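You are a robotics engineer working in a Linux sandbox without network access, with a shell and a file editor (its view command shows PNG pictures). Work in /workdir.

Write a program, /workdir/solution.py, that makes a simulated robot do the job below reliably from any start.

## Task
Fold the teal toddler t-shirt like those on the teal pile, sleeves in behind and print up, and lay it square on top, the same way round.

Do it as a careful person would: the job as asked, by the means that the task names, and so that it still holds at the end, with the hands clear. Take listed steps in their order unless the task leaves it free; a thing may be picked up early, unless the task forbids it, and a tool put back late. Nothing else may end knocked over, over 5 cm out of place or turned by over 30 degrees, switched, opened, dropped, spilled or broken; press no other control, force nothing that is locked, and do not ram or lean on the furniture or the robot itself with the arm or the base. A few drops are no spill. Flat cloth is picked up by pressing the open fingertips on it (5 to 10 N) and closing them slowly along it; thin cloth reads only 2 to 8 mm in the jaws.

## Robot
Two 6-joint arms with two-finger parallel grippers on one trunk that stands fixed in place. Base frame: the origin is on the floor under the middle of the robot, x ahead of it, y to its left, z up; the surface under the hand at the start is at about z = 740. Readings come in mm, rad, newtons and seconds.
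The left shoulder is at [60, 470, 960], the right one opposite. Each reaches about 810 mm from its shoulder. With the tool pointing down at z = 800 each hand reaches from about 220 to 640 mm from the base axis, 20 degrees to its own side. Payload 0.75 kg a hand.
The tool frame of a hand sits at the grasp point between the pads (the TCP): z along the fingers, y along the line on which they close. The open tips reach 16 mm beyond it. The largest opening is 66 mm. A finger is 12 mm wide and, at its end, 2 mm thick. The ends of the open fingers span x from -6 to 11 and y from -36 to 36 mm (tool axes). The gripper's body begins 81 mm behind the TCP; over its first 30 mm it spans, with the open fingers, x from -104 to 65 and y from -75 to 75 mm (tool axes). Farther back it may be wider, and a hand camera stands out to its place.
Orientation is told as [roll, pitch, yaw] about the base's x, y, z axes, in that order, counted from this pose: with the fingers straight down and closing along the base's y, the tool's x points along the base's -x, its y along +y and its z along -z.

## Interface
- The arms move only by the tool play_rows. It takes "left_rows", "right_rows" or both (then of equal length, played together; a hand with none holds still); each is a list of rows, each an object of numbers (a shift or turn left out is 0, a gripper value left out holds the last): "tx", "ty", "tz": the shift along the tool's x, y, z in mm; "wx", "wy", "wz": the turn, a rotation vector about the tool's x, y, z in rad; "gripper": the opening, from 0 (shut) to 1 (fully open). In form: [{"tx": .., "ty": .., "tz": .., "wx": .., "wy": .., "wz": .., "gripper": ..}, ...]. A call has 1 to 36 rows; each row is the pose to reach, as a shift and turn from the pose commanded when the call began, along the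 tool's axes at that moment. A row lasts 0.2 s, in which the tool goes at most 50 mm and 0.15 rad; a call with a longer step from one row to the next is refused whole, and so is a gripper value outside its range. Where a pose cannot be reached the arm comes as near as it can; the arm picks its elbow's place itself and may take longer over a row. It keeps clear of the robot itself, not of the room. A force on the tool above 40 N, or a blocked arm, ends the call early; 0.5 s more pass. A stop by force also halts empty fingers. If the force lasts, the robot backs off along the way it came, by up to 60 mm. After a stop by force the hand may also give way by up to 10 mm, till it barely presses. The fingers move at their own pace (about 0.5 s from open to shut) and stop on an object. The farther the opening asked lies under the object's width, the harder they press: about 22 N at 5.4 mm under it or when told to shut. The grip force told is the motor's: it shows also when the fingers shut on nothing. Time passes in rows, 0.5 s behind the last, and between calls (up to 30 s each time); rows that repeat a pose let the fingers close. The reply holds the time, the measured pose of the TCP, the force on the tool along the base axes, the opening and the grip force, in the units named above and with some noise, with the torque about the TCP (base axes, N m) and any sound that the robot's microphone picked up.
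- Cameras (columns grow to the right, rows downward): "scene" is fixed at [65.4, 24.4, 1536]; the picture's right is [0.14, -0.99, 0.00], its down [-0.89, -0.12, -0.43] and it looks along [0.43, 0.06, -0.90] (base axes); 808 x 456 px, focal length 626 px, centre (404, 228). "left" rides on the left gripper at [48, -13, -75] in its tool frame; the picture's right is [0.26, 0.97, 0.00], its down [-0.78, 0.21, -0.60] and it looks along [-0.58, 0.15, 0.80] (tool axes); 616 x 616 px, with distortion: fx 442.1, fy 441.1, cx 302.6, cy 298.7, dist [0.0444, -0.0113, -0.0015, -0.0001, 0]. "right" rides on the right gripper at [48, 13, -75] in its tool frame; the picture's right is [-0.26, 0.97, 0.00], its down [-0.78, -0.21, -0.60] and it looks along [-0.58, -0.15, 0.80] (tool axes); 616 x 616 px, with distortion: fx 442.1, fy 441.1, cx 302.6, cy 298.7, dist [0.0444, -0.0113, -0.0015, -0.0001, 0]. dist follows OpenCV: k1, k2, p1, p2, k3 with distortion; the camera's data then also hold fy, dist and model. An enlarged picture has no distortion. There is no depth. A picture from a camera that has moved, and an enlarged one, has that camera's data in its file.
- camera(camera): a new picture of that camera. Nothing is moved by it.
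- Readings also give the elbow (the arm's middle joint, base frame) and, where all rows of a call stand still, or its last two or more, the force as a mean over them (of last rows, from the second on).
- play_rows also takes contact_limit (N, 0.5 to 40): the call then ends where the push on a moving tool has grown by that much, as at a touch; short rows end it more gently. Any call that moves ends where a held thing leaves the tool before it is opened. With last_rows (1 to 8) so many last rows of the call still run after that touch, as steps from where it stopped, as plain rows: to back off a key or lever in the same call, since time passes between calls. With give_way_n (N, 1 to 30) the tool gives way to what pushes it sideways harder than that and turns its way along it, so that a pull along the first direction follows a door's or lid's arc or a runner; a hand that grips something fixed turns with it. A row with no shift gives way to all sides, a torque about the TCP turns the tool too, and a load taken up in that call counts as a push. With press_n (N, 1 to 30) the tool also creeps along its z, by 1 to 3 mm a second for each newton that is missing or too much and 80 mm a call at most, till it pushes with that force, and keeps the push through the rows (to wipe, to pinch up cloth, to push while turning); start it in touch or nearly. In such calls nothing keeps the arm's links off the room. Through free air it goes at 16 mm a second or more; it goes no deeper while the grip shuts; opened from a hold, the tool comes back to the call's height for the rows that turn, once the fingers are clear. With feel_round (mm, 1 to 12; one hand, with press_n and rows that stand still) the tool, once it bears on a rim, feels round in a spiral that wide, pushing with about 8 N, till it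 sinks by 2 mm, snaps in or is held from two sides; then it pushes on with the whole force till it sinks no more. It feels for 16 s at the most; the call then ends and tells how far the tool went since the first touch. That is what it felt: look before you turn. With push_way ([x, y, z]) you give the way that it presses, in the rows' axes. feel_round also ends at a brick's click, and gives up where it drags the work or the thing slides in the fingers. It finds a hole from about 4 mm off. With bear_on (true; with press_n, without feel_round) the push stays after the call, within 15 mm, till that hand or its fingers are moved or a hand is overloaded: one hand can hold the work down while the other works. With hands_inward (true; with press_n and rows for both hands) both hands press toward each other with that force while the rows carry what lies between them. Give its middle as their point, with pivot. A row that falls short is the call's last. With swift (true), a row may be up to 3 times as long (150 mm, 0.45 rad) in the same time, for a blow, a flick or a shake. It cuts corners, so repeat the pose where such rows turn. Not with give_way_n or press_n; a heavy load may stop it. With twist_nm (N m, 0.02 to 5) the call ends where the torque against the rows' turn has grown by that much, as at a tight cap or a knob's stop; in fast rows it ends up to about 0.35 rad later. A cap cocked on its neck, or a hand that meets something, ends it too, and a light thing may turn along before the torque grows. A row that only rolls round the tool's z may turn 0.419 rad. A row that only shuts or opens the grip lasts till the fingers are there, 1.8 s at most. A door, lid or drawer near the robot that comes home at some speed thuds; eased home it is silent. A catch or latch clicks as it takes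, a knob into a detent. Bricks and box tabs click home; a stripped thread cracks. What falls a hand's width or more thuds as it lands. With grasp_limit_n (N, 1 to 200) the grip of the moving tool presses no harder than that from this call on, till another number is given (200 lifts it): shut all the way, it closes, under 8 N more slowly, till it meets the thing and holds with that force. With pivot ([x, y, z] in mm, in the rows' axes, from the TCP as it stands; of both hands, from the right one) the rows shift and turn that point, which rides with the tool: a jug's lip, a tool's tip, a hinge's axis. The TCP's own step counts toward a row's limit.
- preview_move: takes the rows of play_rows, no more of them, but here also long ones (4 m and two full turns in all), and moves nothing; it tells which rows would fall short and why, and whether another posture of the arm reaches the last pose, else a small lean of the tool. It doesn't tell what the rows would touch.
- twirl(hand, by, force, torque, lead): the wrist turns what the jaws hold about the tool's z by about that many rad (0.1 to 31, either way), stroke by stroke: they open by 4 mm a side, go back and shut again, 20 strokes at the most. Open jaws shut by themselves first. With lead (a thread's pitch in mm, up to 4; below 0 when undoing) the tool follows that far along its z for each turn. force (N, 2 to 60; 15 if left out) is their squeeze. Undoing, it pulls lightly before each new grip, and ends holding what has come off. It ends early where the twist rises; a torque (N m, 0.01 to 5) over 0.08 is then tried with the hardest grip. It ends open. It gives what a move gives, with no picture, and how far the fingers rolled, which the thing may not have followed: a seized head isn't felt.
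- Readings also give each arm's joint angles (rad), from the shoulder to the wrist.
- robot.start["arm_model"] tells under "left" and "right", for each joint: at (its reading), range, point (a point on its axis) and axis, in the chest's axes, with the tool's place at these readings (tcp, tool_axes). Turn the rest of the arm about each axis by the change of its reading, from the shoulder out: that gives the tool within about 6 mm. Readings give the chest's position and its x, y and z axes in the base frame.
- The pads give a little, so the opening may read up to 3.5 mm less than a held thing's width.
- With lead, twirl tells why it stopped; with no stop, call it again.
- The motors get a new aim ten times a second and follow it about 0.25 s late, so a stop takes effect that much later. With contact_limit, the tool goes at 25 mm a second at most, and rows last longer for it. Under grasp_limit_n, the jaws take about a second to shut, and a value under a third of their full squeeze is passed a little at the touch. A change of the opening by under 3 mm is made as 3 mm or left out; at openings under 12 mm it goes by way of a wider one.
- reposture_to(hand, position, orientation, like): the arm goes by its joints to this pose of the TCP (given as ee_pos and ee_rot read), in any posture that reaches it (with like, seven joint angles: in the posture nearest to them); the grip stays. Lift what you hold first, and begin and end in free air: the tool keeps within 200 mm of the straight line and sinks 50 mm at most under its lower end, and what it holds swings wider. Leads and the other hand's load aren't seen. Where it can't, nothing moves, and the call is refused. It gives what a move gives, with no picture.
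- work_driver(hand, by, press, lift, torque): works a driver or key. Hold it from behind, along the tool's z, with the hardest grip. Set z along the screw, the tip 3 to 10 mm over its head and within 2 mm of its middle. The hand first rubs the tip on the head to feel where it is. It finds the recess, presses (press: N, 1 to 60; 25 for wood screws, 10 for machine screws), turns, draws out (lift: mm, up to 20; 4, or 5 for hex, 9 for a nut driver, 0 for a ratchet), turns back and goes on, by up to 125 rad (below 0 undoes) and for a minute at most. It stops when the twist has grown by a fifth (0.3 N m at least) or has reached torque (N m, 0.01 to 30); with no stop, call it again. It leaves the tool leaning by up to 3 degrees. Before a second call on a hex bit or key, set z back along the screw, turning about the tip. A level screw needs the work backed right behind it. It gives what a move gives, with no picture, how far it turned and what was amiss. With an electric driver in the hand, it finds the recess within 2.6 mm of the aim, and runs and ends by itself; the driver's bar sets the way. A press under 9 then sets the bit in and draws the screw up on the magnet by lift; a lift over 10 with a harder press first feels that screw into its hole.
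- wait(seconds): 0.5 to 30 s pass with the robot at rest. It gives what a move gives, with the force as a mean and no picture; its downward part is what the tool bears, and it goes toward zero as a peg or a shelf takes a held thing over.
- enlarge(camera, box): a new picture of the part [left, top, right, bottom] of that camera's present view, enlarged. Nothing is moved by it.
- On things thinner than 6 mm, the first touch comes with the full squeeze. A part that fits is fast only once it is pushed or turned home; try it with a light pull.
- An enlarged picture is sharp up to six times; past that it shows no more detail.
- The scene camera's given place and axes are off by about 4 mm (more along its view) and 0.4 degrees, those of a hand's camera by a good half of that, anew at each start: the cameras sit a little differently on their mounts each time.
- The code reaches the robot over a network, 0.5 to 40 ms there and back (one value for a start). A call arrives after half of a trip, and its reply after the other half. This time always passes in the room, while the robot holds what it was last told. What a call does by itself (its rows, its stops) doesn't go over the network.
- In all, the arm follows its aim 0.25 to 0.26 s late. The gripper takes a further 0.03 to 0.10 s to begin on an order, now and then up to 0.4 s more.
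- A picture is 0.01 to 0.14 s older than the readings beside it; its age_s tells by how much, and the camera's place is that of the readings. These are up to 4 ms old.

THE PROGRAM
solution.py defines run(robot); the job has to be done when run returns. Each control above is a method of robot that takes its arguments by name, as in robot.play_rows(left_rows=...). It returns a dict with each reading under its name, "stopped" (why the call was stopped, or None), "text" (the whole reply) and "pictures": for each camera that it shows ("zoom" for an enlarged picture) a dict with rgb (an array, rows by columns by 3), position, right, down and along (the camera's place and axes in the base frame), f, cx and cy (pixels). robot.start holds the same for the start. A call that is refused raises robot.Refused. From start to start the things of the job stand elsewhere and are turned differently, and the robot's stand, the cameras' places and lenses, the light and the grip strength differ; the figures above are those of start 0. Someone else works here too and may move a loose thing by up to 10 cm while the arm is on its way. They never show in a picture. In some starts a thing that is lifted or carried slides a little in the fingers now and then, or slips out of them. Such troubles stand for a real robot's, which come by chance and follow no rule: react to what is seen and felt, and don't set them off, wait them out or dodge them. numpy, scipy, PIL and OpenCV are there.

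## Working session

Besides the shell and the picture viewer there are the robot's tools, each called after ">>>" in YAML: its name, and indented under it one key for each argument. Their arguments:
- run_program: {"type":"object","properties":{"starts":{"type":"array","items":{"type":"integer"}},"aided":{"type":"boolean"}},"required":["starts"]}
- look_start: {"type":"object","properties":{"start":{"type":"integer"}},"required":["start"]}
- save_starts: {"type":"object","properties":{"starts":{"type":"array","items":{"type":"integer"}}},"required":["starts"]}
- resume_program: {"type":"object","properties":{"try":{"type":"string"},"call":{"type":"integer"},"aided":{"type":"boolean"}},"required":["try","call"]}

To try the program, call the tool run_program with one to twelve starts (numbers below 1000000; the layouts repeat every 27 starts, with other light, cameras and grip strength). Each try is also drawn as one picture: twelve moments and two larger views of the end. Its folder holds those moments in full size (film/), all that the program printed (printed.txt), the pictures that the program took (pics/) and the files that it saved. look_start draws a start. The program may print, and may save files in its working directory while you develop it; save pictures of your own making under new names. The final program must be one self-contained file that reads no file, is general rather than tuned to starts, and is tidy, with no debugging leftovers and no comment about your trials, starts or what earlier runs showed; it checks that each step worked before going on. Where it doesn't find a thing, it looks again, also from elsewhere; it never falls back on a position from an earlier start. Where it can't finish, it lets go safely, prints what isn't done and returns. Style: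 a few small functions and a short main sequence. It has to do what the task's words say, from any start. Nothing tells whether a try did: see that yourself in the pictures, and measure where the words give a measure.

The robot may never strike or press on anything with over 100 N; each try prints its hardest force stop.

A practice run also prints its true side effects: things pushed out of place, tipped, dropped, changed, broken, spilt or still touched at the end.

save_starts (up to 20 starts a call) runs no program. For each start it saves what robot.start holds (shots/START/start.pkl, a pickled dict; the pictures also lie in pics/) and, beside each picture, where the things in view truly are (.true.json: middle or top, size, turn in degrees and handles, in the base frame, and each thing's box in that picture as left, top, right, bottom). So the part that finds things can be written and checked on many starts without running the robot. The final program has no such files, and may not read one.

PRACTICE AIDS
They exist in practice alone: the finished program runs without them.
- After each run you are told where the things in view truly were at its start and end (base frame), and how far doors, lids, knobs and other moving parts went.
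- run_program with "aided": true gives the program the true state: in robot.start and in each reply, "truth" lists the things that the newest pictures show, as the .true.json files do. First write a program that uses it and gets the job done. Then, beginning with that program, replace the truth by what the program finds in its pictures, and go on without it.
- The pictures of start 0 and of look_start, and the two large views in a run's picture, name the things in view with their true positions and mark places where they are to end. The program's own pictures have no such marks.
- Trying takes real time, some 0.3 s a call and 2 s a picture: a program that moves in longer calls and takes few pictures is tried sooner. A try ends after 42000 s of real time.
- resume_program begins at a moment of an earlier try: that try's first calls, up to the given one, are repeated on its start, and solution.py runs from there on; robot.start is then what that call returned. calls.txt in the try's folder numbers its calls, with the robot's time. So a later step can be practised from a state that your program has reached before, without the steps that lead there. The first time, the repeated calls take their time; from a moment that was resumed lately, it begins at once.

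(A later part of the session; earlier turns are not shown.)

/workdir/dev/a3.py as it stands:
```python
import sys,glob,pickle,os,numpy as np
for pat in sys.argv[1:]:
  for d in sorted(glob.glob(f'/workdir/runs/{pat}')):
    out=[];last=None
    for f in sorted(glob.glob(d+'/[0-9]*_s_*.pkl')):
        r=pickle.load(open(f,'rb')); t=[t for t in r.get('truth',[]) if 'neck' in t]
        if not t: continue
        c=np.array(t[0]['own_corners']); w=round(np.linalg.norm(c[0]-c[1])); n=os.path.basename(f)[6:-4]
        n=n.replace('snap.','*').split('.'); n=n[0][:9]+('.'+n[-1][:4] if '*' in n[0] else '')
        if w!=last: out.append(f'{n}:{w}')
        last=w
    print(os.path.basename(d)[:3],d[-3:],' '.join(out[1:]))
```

>>> run_program:
  starts: [189,190,191,192,193,194,195,196,197,198,199,200]
  aided: true

```text
start 189: the program ran to its end; ended at 216 s after 134 calls; force stops 0; side effects: none; picture: runs/033_start189/film.png
truly, at the start (base frame, mm): teal toddler t-shirt middle [439.0, 89.0, 742.0], its own corners (two of the hem, then the upper outer ends) [[215.0, -33.0, 742.0], [256.0, 265.0, 743.0], [570.0, 303.0, 743.0], [508.0, -153.0, 743.0]], the middle of its top edge [617.0, 64.0, 742.0], 100% lying open; folded teal t-shirt middle [377.0, -301.0, 770.0], turned -104.0 degrees; folded teal t-shirt middle [381.0, -298.0, 750.0], turned -107.0 degrees
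truly, at the end (base frame, mm): teal toddler t-shirt middle [344.0, -302.0, 792.0], its own corners (two of the hem, then the upper outer ends) [[417.0, -255.0, 793.0], [341.0, -360.0, 796.0], [411.0, -325.0, 783.0], [393.0, -327.0, 784.0]], the middle of its top edge [456.0, -346.0, 774.0], 36% lying open; folded teal t-shirt middle [366.0, -309.0, 750.0], turned -108.0 degrees

start 190: the program ran to its end; ended at 221 s after 133 calls; force stops 0; side effects: none; picture: runs/033_start190/film.png
truly, at the start (base frame, mm): teal toddler t-shirt middle [433.0, 64.0, 742.0], its own corners (two of the hem, then the upper outer ends) [[233.0, -93.0, 742.0], [223.0, 208.0, 743.0], [526.0, 298.0, 743.0], [542.0, -162.0, 743.0]], the middle of its top edge [613.0, 70.0, 742.0], 100% lying open; folded teal t-shirt middle [320.0, -409.0, 770.0], turned -94.0 degrees; folded teal t-shirt middle [325.0, -404.0, 750.0], turned -96.0 degrees
truly, at the end (base frame, mm): teal toddler t-shirt middle [312.0, -399.0, 792.0], its own corners (two of the hem, then the upper outer ends) [[358.0, -361.0, 791.0], [313.0, -448.0, 794.0], [378.0, -399.0, 785.0], [370.0, -410.0, 784.0]], the middle of its top edge [435.0, -413.0, 777.0], 35% lying open; folded teal t-shirt middle [340.0, -403.0, 750.0], turned -97.0 degrees

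start 191: the program ran to its end; ended at 216 s after 134 calls; force stops 0; side effects: none; picture: runs/033_start191/film.png
truly, at the start (base frame, mm): teal toddler t-shirt middle [454.0, 43.0, 742.0], its own corners (two of the hem, then the upper outer ends) [[244.0, -101.0, 742.0], [254.0, 200.0, 743.0], [562.0, 270.0, 743.0], [548.0, -190.0, 743.0]], the middle of its top edge [634.0, 37.0, 742.0], 100% lying open; folded teal t-shirt middle [424.0, -363.0, 770.0], turned -79.0 degrees; folded teal t-shirt middle [429.0, -354.0, 750.0], turned -82.0 degrees
truly, at the end (base frame, mm): teal toddler t-shirt middle [390.0, -372.0, 795.0], its own corners (two of the hem, then the upper outer ends) [[424.0, -309.0, 796.0], [418.0, -418.0, 798.0], [447.0, -366.0, 782.0], [420.0, -363.0, 782.0]], the middle of its top edge [512.0, -365.0, 782.0], 33% lying open; folded teal t-shirt middle [413.0, -369.0, 770.0], turned -86.0 degrees; folded teal t-shirt middle [419.0, -365.0, 750.0], turned -85.0 degrees

start 192: the program ran to its end; ended at 237 s after 143 calls; force stops 0; side effects: none; picture: runs/033_start192/film.png
truly, at the start (base frame, mm): teal toddler t-shirt middle [435.0, -54.0, 742.0], its own corners (two of the hem, then the upper outer ends) [[220.0, -191.0, 742.0], [240.0, 110.0, 742.0], [551.0, 169.0, 743.0], [520.0, -291.0, 743.0]], the middle of its top edge [614.0, -66.0, 742.0], 100% lying open; folded teal t-shirt middle [339.0, -520.0, 770.0], turned -61.0 degrees; folded teal t-shirt middle [340.0, -513.0, 750.0], turned -63.0 degrees
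truly, at the end (base frame, mm): teal toddler t-shirt middle [363.0, -533.0, 794.0], its own corners (two of the hem, then the upper outer ends) [[371.0, -451.0, 791.0], [434.0, -603.0, 797.0], [423.0, -507.0, 786.0], [415.0, -518.0, 785.0]], the middle of its top edge [464.0, -487.0, 769.0], 32% lying open; folded teal t-shirt middle [366.0, -533.0, 770.0], turned -70.0 degrees; folded teal t-shirt middle [367.0, -527.0, 750.0], turned -66.0 degrees

start 193: the program ran to its end; ended at 222 s after 137 calls; force stops 0; side effects: none; picture: runs/033_start193/film.png
truly, at the start (base frame, mm): teal toddler t-shirt middle [442.0, 28.0, 742.0], its own corners (two of the hem, then the upper outer ends) [[244.0, -132.0, 742.0], [230.0, 169.0, 743.0], [532.0, 263.0, 743.0], [554.0, -197.0, 743.0]], the middle of its top edge [622.0, 37.0, 742.0], 100% lying open; folded teal t-shirt middle [357.0, -430.0, 770.0], turned -92.0 degrees; folded teal t-shirt middle [363.0, -425.0, 750.0], turned -95.0 degrees
truly, at the end (base frame, mm): teal toddler t-shirt middle [348.0, -418.0, 796.0], its own corners (two of the hem, then the upper outer ends) [[399.0, -361.0, 797.0], [391.0, -468.0, 798.0], [405.0, -416.0, 791.0], [377.0, -434.0, 787.0]], the middle of its top edge [461.0, -427.0, 786.0], 30% lying open; folded teal t-shirt middle [363.0, -418.0, 770.0], turned -95.0 degrees; folded teal t-shirt middle [370.0, -422.0, 750.0], turned -95.0 degrees

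start 194: the program ran to its end; ended at 240 s after 140 calls; force stops 0; side effects: none; picture: runs/033_start194/film.png
truly, at the start (base frame, mm): teal toddler t-shirt middle [438.0, 50.0, 742.0], its own corners (two of the hem, then the upper outer ends) [[217.0, -77.0, 742.0], [251.0, 222.0, 742.0], [564.0, 267.0, 743.0], [512.0, -191.0, 743.0]], the middle of its top edge [617.0, 29.0, 742.0], 100% lying open; folded teal t-shirt middle [454.0, -429.0, 770.0], turned -81.0 degrees; folded teal t-shirt middle [459.0, -420.0, 750.0], turned -84.0 degrees
truly, at the end (base frame, mm): teal toddler t-shirt middle [415.0, -416.0, 794.0], its own corners (two of the hem, then the upper outer ends) [[466.0, -341.0, 786.0], [440.0, -458.0, 788.0], [473.0, -389.0, 797.0], [456.0, -419.0, 782.0]], the middle of its top edge [538.0, -426.0, 781.0], 34% lying open; folded teal t-shirt middle [435.0, -413.0, 770.0], turned -85.0 degrees; folded teal t-shirt middle [441.0, -410.0, 750.0], turned -84.0 degrees

start 195: the program ran to its end; ended at 275 s after 165 calls; force stops 1, the hardest at 40 N; side effects: none; picture: runs/033_start195/film.png
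truly, at the start (base frame, mm): teal toddler t-shirt middle [413.0, -26.0, 742.0], its own corners (two of the hem, then the upper outer ends) [[187.0, -142.0, 742.0], [234.0, 155.0, 742.0], [549.0, 186.0, 743.0], [477.0, -269.0, 743.0]], the middle of its top edge [591.0, -54.0, 742.0], 100% lying open; folded teal t-shirt middle [439.0, -407.0, 770.0], turned -62.0 degrees; folded teal t-shirt middle [440.0, -399.0, 750.0], turned -64.0 degrees
truly, at the end (base frame, mm): teal toddler t-shirt middle [420.0, -404.0, 792.0], its own corners (two of the hem, then the upper outer ends) [[427.0, -347.0, 791.0], [476.0, -475.0, 793.0], [473.0, -355.0, 791.0], [485.0, -356.0, 790.0]], the middle of its top edge [540.0, -364.0, 775.0], 36% lying open; folded teal t-shirt middle [447.0, -391.0, 750.0], turned -65.0 degrees

start 196: the program ran to its end; ended at 244 s after 144 calls; force stops 0; side effects: none; picture: runs/033_start196/film.png
truly, at the start (base frame, mm): teal toddler t-shirt middle [454.0, 134.0, 742.0], its own corners (two of the hem, then the upper outer ends) [[307.0, -72.0, 742.0], [213.0, 214.0, 743.0], [479.0, 385.0, 743.0], [622.0, -53.0, 743.0]], the middle of its top edge [626.0, 190.0, 742.0], 100% lying open; folded teal t-shirt middle [421.0, -275.0, 770.0], turned -58.0 degrees; folded teal t-shirt middle [421.0, -270.0, 750.0], turned -61.0 degrees
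truly, at the end (base frame, mm): teal toddler t-shirt middle [403.0, -268.0, 790.0], its own corners (two of the hem, then the upper outer ends) [[419.0, -193.0, 791.0], [476.0, -320.0, 791.0], [455.0, -220.0, 786.0], [468.0, -239.0, 782.0]], the middle of its top edge [512.0, -209.0, 778.0], 35% lying open; folded teal t-shirt middle [424.0, -269.0, 770.0], turned -63.0 degrees; folded teal t-shirt middle [428.0, -262.0, 750.0], turned -62.0 degrees

start 197: the program ran to its end; ended at 237 s after 152 calls; force stops 1, the hardest at 40 N; side effects: none; picture: runs/033_start197/film.png
truly, at the start (base frame, mm): teal toddler t-shirt middle [420.0, 64.0, 742.0], its own corners (two of the hem, then the upper outer ends) [[191.0, -46.0, 742.0], [246.0, 250.0, 742.0], [561.0, 272.0, 743.0], [477.0, -181.0, 743.0]], the middle of its top edge [597.0, 31.0, 742.0], 100% lying open; folded teal t-shirt middle [368.0, -359.0, 770.0], turned -86.0 degrees; folded teal t-shirt middle [374.0, -353.0, 750.0], turned -89.0 degrees
truly, at the end (base frame, mm): teal toddler t-shirt middle [381.0, -361.0, 792.0], its own corners (two of the hem, then the upper outer ends) [[423.0, -284.0, 792.0], [434.0, -434.0, 790.0], [428.0, -340.0, 802.0], [427.0, -359.0, 786.0]], the middle of its top edge [488.0, -333.0, 771.0], 33% lying open; folded teal t-shirt middle [383.0, -357.0, 770.0], turned -87.0 degrees; folded teal t-shirt middle [389.0, -356.0, 750.0], turned -89.0 degrees

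start 198: the program ran to its end; ended at 94 s after 64 calls; force stops 0; side effects: none; picture: runs/033_start198/film.png
truly, at the start (base frame, mm): teal toddler t-shirt middle [438.0, 72.0, 742.0], its own corners (two of the hem, then the upper outer ends) [[192.0, 8.0, 742.0], [303.0, 288.0, 742.0], [617.0, 249.0, 743.0], [448.0, -179.0, 743.0]], the middle of its top edge [606.0, 6.0, 742.0], 100% lying open
truly, at the end (base frame, mm): teal toddler t-shirt middle [458.0, 2.0, 743.0], its own corners (two of the hem, then the upper outer ends) [[253.0, -132.0, 742.0], [287.0, 167.0, 742.0], [548.0, 228.0, 743.0], [550.0, -232.0, 742.0]], the middle of its top edge [629.0, -1.0, 742.0], 100% lying open; folded teal t-shirt middle [463.0, -377.0, 770.0], turned -70.0 degrees; folded teal t-shirt middle [466.0, -366.0, 750.0], turned -73.0 degrees
The shirt is not folded neatly on the pile: the cloth is not in the fingers

start 199: the program ran to its end; ended at 283 s after 168 calls; force stops 1, the hardest at 52 N; side effects: none; picture: runs/033_start199/film.png
truly, at the start (base frame, mm): teal toddler t-shirt middle [444.0, 47.0, 742.0], its own corners (two of the hem, then the upper outer ends) [[303.0, -165.0, 742.0], [201.0, 118.0, 742.0], [461.0, 298.0, 743.0], [618.0, -135.0, 743.0]], the middle of its top edge [614.0, 108.0, 742.0], 100% lying open; folded teal t-shirt middle [440.0, -383.0, 770.0], turned -74.0 degrees; folded teal t-shirt middle [443.0, -372.0, 750.0], turned -76.0 degrees
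truly, at the end (base frame, mm): teal toddler t-shirt middle [426.0, -348.0, 794.0], its own corners (two of the hem, then the upper outer ends) [[465.0, -300.0, 789.0], [482.0, -379.0, 797.0], [483.0, -329.0, 785.0], [463.0, -351.0, 787.0]], the middle of its top edge [533.0, -320.0, 768.0], 32% lying open; folded teal t-shirt middle [431.0, -351.0, 770.0], turned -75.0 degrees; folded teal t-shirt middle [439.0, -345.0, 750.0], turned -75.0 degrees

start 200: the program ran to its end; ended at 235 s after 144 calls; force stops 0; side effects: none; picture: runs/033_start200/film.png
truly, at the start (base frame, mm): teal toddler t-shirt middle [437.0, 115.0, 742.0], its own corners (two of the hem, then the upper outer ends) [[239.0, -45.0, 742.0], [225.0, 256.0, 742.0], [527.0, 350.0, 743.0], [549.0, -110.0, 743.0]], the middle of its top edge [617.0, 124.0, 742.0], 100% lying open
truly, at the end (base frame, mm): teal toddler t-shirt middle [422.0, -369.0, 790.0], its own corners (two of the hem, then the upper outer ends) [[477.0, -293.0, 772.0], [441.0, -435.0, 793.0], [491.0, -364.0, 783.0], [486.0, -369.0, 782.0]], the middle of its top edge [545.0, -390.0, 774.0], 35% lying open; folded teal t-shirt middle [448.0, -381.0, 750.0], turned -98.0 degrees
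The shirt is not folded neatly on the pile: it sticks out over the pile's edge
```

```bash
cd /workdir; python3 dev/fin.py '033*' carry check_square; grep -H -E "TROUBLE|   top" runs/033*/log.txt | cut -c15-190; python3 dev/g.py 033 all 'lay_on_pile' 4 400
```

```text
033_start189
  119_s_snap.lay_on_pile.carry pile [362.0, -132.0, 770.0] 6 | 164x206 yaw  -3 far -13 near -22 L   7 R  11 top 821 neck [107.  -8.]
  126_s_check_square.see.pkl   pile [362.0, -132.0, 770.0] 6 | 189x209 yaw  -4 far -14 near   3 L   7 R   4 top 812 neck [106.  -7.]
033_start190
  118_s_snap.lay_on_pile.carry pile [347.0, -123.0, 770.0] 1 | 169x206 yaw   1 far -16 near -14 L   7 R   8 top 817 neck [106.  -1.]
  125_s_check_square.see.pkl   pile [347.0, -123.0, 770.0] 1 | 193x206 yaw   2 far -19 near  12 L   8 R   1 top 813 neck [104.   8.]
033_start191
  119_s_snap.lay_on_pile.carry pile [375.0, -135.0, 770.0] 12 | 177x172 yaw   3 far -11 near -11 L  -6 R  -6 top 826 neck [100.  -4.]
  126_s_check_square.see.pkl   pile [375.0, -135.0, 770.0] 12 | 200x173 yaw   2 far -11 near  12 L  -5 R  -8 top 816 neck [100.  -3.]
033_start192
  122_s_snap.lay_on_pile.carry pile [345.0, -131.0, 770.0] -3 | 163x185 yaw   5 far  -8 near -29 L  13 R  -4 top 819 neck [108.  10.]
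  128_s_snap.lay_on_pile.carry pile [345.0, -131.0, 770.0] -3 | 164x188 yaw   5 far  -4 near -32 L  10 R   1 top 818 neck [108.   4.]
  135_s_check_square.see.pkl   pile [345.0, -131.0, 770.0] -3 | 181x187 yaw   7 far  -6 near -13 L   7 R  -4 top 820 neck [108.  10.]
033_start193
  122_s_snap.lay_on_pile.carry pile [346.0, -124.0, 770.0] 11 | 165x155 yaw  -4 far  -8 near -27 L -18 R   4 top 819 neck [100.  -5.]
  129_s_check_square.see.pkl   pile [346.0, -124.0, 770.0] 11 | 192x161 yaw  -4 far -10 near   2 L -14 R   2 top 821 neck [98. -1.]
033_start194
  119_s_snap.lay_on_pile.carry pile [358.0, -143.0, 770.0] 23 | 177x174 yaw  -6 far -16 near  -7 L -21 R   7 top 822 neck [ 97. -35.]
  125_s_snap.lay_on_pile.carry pile [358.0, -143.0, 770.0] 23 | 175x188 yaw  -5 far -14 near -11 L  -6 R   4 top 820 neck [103. -24.]
  132_s_check_square.see.pkl   pile [358.0, -143.0, 770.0] 23 | 193x188 yaw  -4 far -16 near  10 L  -4 R   3 top 816 neck [100. -22.]
033_start195
  144_s_snap.lay_on_pile.carry pile [359.0, -137.0, 770.0] 23 | 193x182 yaw   1 far  -9 near   3 L  -3 R  -6 top 822 neck [102. -12.]
  150_s_snap.lay_on_pile.carry pile [359.0, -137.0, 770.0] 23 | 193x182 yaw   2 far  -3 near  -3 L   3 R -14 top 821 neck [106.  -3.]
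  157_s_check_square.see.pkl   pile [359.0, -137.0, 770.0] 23 | 196x189 yaw   3 far  -9 near   6 L  10 R  -8 top 812 neck [105.  -3.]
033_start196
  123_s_snap.lay_on_pile.carry pile [357.0, -138.0, 770.0] 23 | 173x190 yaw   5 far -17 near -10 L   3 R  -3 top 818 neck [103.   3.]
  129_s_snap.lay_on_pile.carry pile [357.0, -138.0, 770.0] 23 | 177x188 yaw   6 far -14 near -10 L   9 R -13 top 820 neck [105.  15.]
  136_s_check_square.see.pkl   pile [357.0, -138.0, 770.0] 23 | 195x187 yaw   4 far -14 near  10 L  14 R -16 top 809 neck [104.  15.]
033_start197
  130_s_snap.lay_on_pile.carry pile [354.0, -125.0, 770.0] 9 | 167x171 yaw   7 far -10 near -24 L  16 R -11 top 816 neck [101.  30.]
  137_s_snap.lay_on_pile.carry pile [354.0, -125.0, 770.0] 9 | 161x185 yaw   9 far  -4 near -36 L   6 R   6 top 818 neck [107.  15.]
  144_s_check_square.see.pkl   pile [354.0, -125.0, 770.0] 9 | 181x191 yaw   8 far -10 near  -9 L   3 R   3 top 811 neck [105.  19.]
033_start198

033_start199
  133_s_snap.lay_on_pile.carry pile [362.0, -128.0, 770.0] 21 | 162x189 yaw  -2 far  -7 near -31 L  -9 R  10 top 830 neck [107.  -3.]
  139_s_snap.lay_on_pile.carry pile [362.0, -128.0, 770.0] 21 | 158x196 yaw  -0 far -10 near -31 L   6 R  -1 top 831 neck [108.  11.]
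  146_s_check_square.see.pkl   pile [362.0, -128.0, 770.0] 21 | 179x196 yaw  -1 far -12 near  -9 L   4 R  -0 top 814 neck [106.   4.]
033_start200
  121_s_snap.lay_on_pile.carry pile [368.0, -142.0, 770.0] 26 | 178x190 yaw  -3 far -22 near   1 L   4 R   2 top 820 neck [94.  4.]
  127_s_snap.lay_on_pile.carry pile [368.0, -142.0, 770.0] 26 | 173x187 yaw  -3 far -14 near -13 L   7 R  -4 top 820 neck [106.  10.]
  134_s_check_square.see.pkl   pile [368.0, -142.0, 770.0] 26 | 198x185 yaw  -3 far -14 near  12 L   4 R  -7 top 811 neck [106.  10.]
189/log.txt:   top [21.  2.]
190/log.txt:   top [24.  5.]
191/log.txt:   top [20. -8.]
192/log.txt:   top [16.  5.]
192/log.txt:   top [20. -0.]
193/log.txt:   top [14.  0.]
194/log.txt:   top [ 14. -11.]
194/log.txt:   top [20. -1.]
195/log.txt:TROUBLE fold_in.pinch.press_lightly stopped in row 2 (left hand): the held thing left the tool; the commanded pose is now the measured one
195/log.txt:TROUBLE fold_in.pinch stopped in row 6 (right hand): the force on the tool passed its limit at 40 N (the readings are from after the stop); the commanded pose is no
195/log.txt:   top [15. -6.]
195/log.txt:   top [22.  2.]
196/log.txt:   top [ 17. -10.]
196/log.txt:   top [20.  1.]
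197/log.txt:TROUBLE fold_in.pinch stopped in row 2 (left hand): the force on the tool passed its limit at 40 N (the readings are from after the stop); the commanded pose is now
197/log.txt:   top [ 9. 17.]
197/log.txt:   top [21. -1.]
198/log.txt:TROUBLE fold_in.pinch.check_held the cloth is not in the fingers
198/log.txt:TROUBLE fold_in.pinch.check_held the cloth is not in the fingers
198/log.txt:TROUBLE fold_in.pinch.check_held the cloth is not in the fingers
198/log.txt:TROUBLE fold_in.pinch.check_held the cloth is not in the fingers
198/log.txt:TROUBLE  the cloth is not in the fingers
199/log.txt:TROUBLE fold_in.pinch stopped in row 3 (left hand): the force on the tool passed its limit at 52 N (the readings are from after the stop); the commanded pose is now
199/log.txt:   top [ 20. -11.]
199/log.txt:   top [19.  2.]
199/log.txt:TROUBLE put_back it does not go where it is pushed
200/log.txt:   top [ 9. -6.]
200/log.txt:   top [20. -3.]
200/log.txt:TROUBLE check_square it sticks out over the pile's edge
```

View /workdir/m.png

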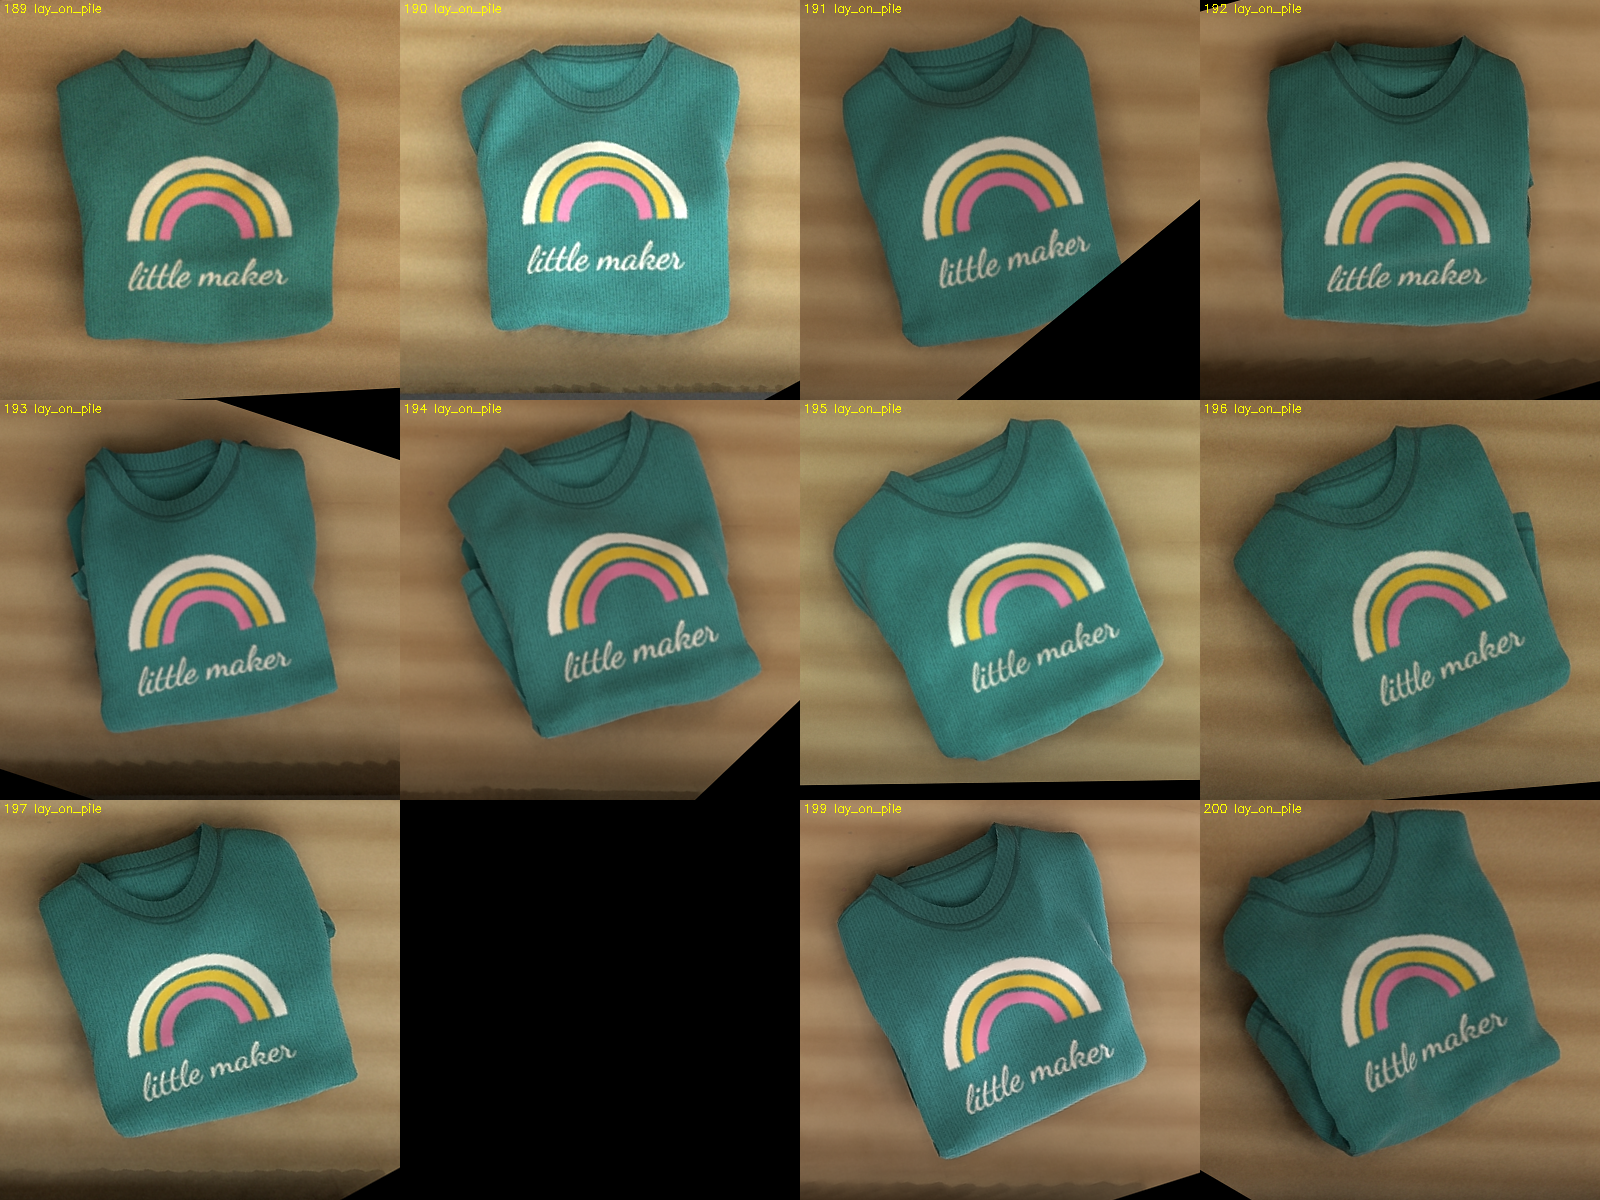

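```bash
cd /workdir; python3 dev/g.py 033 all 'strip' 6 330 210; cp m.png m1.png; python3 dev/g.py 033 all 'fold_in_half,turn_round' 6 320 140;  python3 dev/a3.py '033*'
```

```text
033 189 see:179 see:174 see:60 see:56 centre:59 see:63 turn_roun:64 turn_roun:63 *lay_on_p.pinc:66 *lay_on_p.carr:85 lay_on_pi:84 *lay_on_p.carr:81 *lay_on_p.carr:131 check_squ:132
033 190 see:175 see:173 see:49 see:44 centre:48 see:50 turn_roun:54 turn_roun:55 turn_roun:53 *lay_on_p.pinc:64 *lay_on_p.carr:63 *lay_on_p.carr:65 *lay_on_p.carr:98 check_squ:97
033 191 centre:300 see:187 see:178 see:58 centre:61 see:57 turn_roun:59 turn_roun:62 *lay_on_p.pinc:66 *lay_on_p.carr:82 *lay_on_p.carr:74 *lay_on_p.carr:109
033 192 centre:301 see:178 see:172 see:57 see:52 centre:54 see:92 turn_roun:94 turn_roun:98 *lay_on_p.pinc:102 *lay_on_p.carr:138 lay_on_pi:139 *lay_on_p.carr:129 *lay_on_p.carr:148 *lay_on_p.carr:132 *lay_on_p.carr:161 check_squ:164
033 193 see:182 see:175 see:57 see:55 centre:57 see:62 turn_roun:63 turn_roun:61 *lay_on_p.pinc:66 *lay_on_p.carr:88 lay_on_pi:86 *lay_on_p.carr:90 *lay_on_p.carr:105 check_squ:107
033 194 see:158 see:155 see:40 see:30 see:41 turn_roun:43 *lay_on_p.pinc:46 *lay_on_p.carr:86 lay_on_pi:85 *lay_on_p.carr:105 *lay_on_p.carr:102 *lay_on_p.carr:120
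033 195 centre:300 see:186 see:183 see:181 see:43 see:40 centre:42 see:51 turn_roun:52 turn_roun:53 turn_roun:52 *lay_on_p.pinc:55 *lay_on_p.carr:82 *lay_on_p.carr:96 *lay_on_p.carr:129 *lay_on_p.carr:107 *lay_on_p.carr:136 check_squ:137
033 196 see:177 see:171 see:49 see:40 centre:42 see:40 turn_roun:42 turn_roun:41 *lay_on_p.pinc:46 *lay_on_p.carr:92 lay_on_pi:91 *lay_on_p.carr:90 *lay_on_p.carr:121 *lay_on_p.carr:125 *lay_on_p.carr:140 lay_on_pi:139 check_squ:140
033 197 see:183 see:178 see:58 centre:59 see:100 turn_roun:104 turn_roun:107 turn_roun:106 *lay_on_p.pinc:111 *lay_on_p.carr:123 lay_on_pi:124 *lay_on_p.carr:127 *lay_on_p.carr:141 lay_on_pi:142 *lay_on_p.carr:136 *lay_on_p.carr:132 *lay_on_p.carr:150 check_squ:151
033 198 
033 199 see:294 see:175 see:160 see:27 see:25 centre:29 see:39 turn_roun:40 turn_roun:45 turn_roun:42 *lay_on_p.pinc:45 *lay_on_p.carr:69 *lay_on_p.carr:79 *lay_on_p.carr:80 *lay_on_p.carr:72 *lay_on_p.carr:81
033 200 centre:300 see:183 see:180 see:62 see:54 centre:56 see:62 turn_roun:65 turn_roun:64 turn_roun:63 *lay_on_p.pinc:71 *lay_on_p.carr:113 lay_on_pi:115 *lay_on_p.carr:113 *lay_on_p.carr:122 *lay_on_p.carr:137 *lay_on_p.carr:153 check_squ:154
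```

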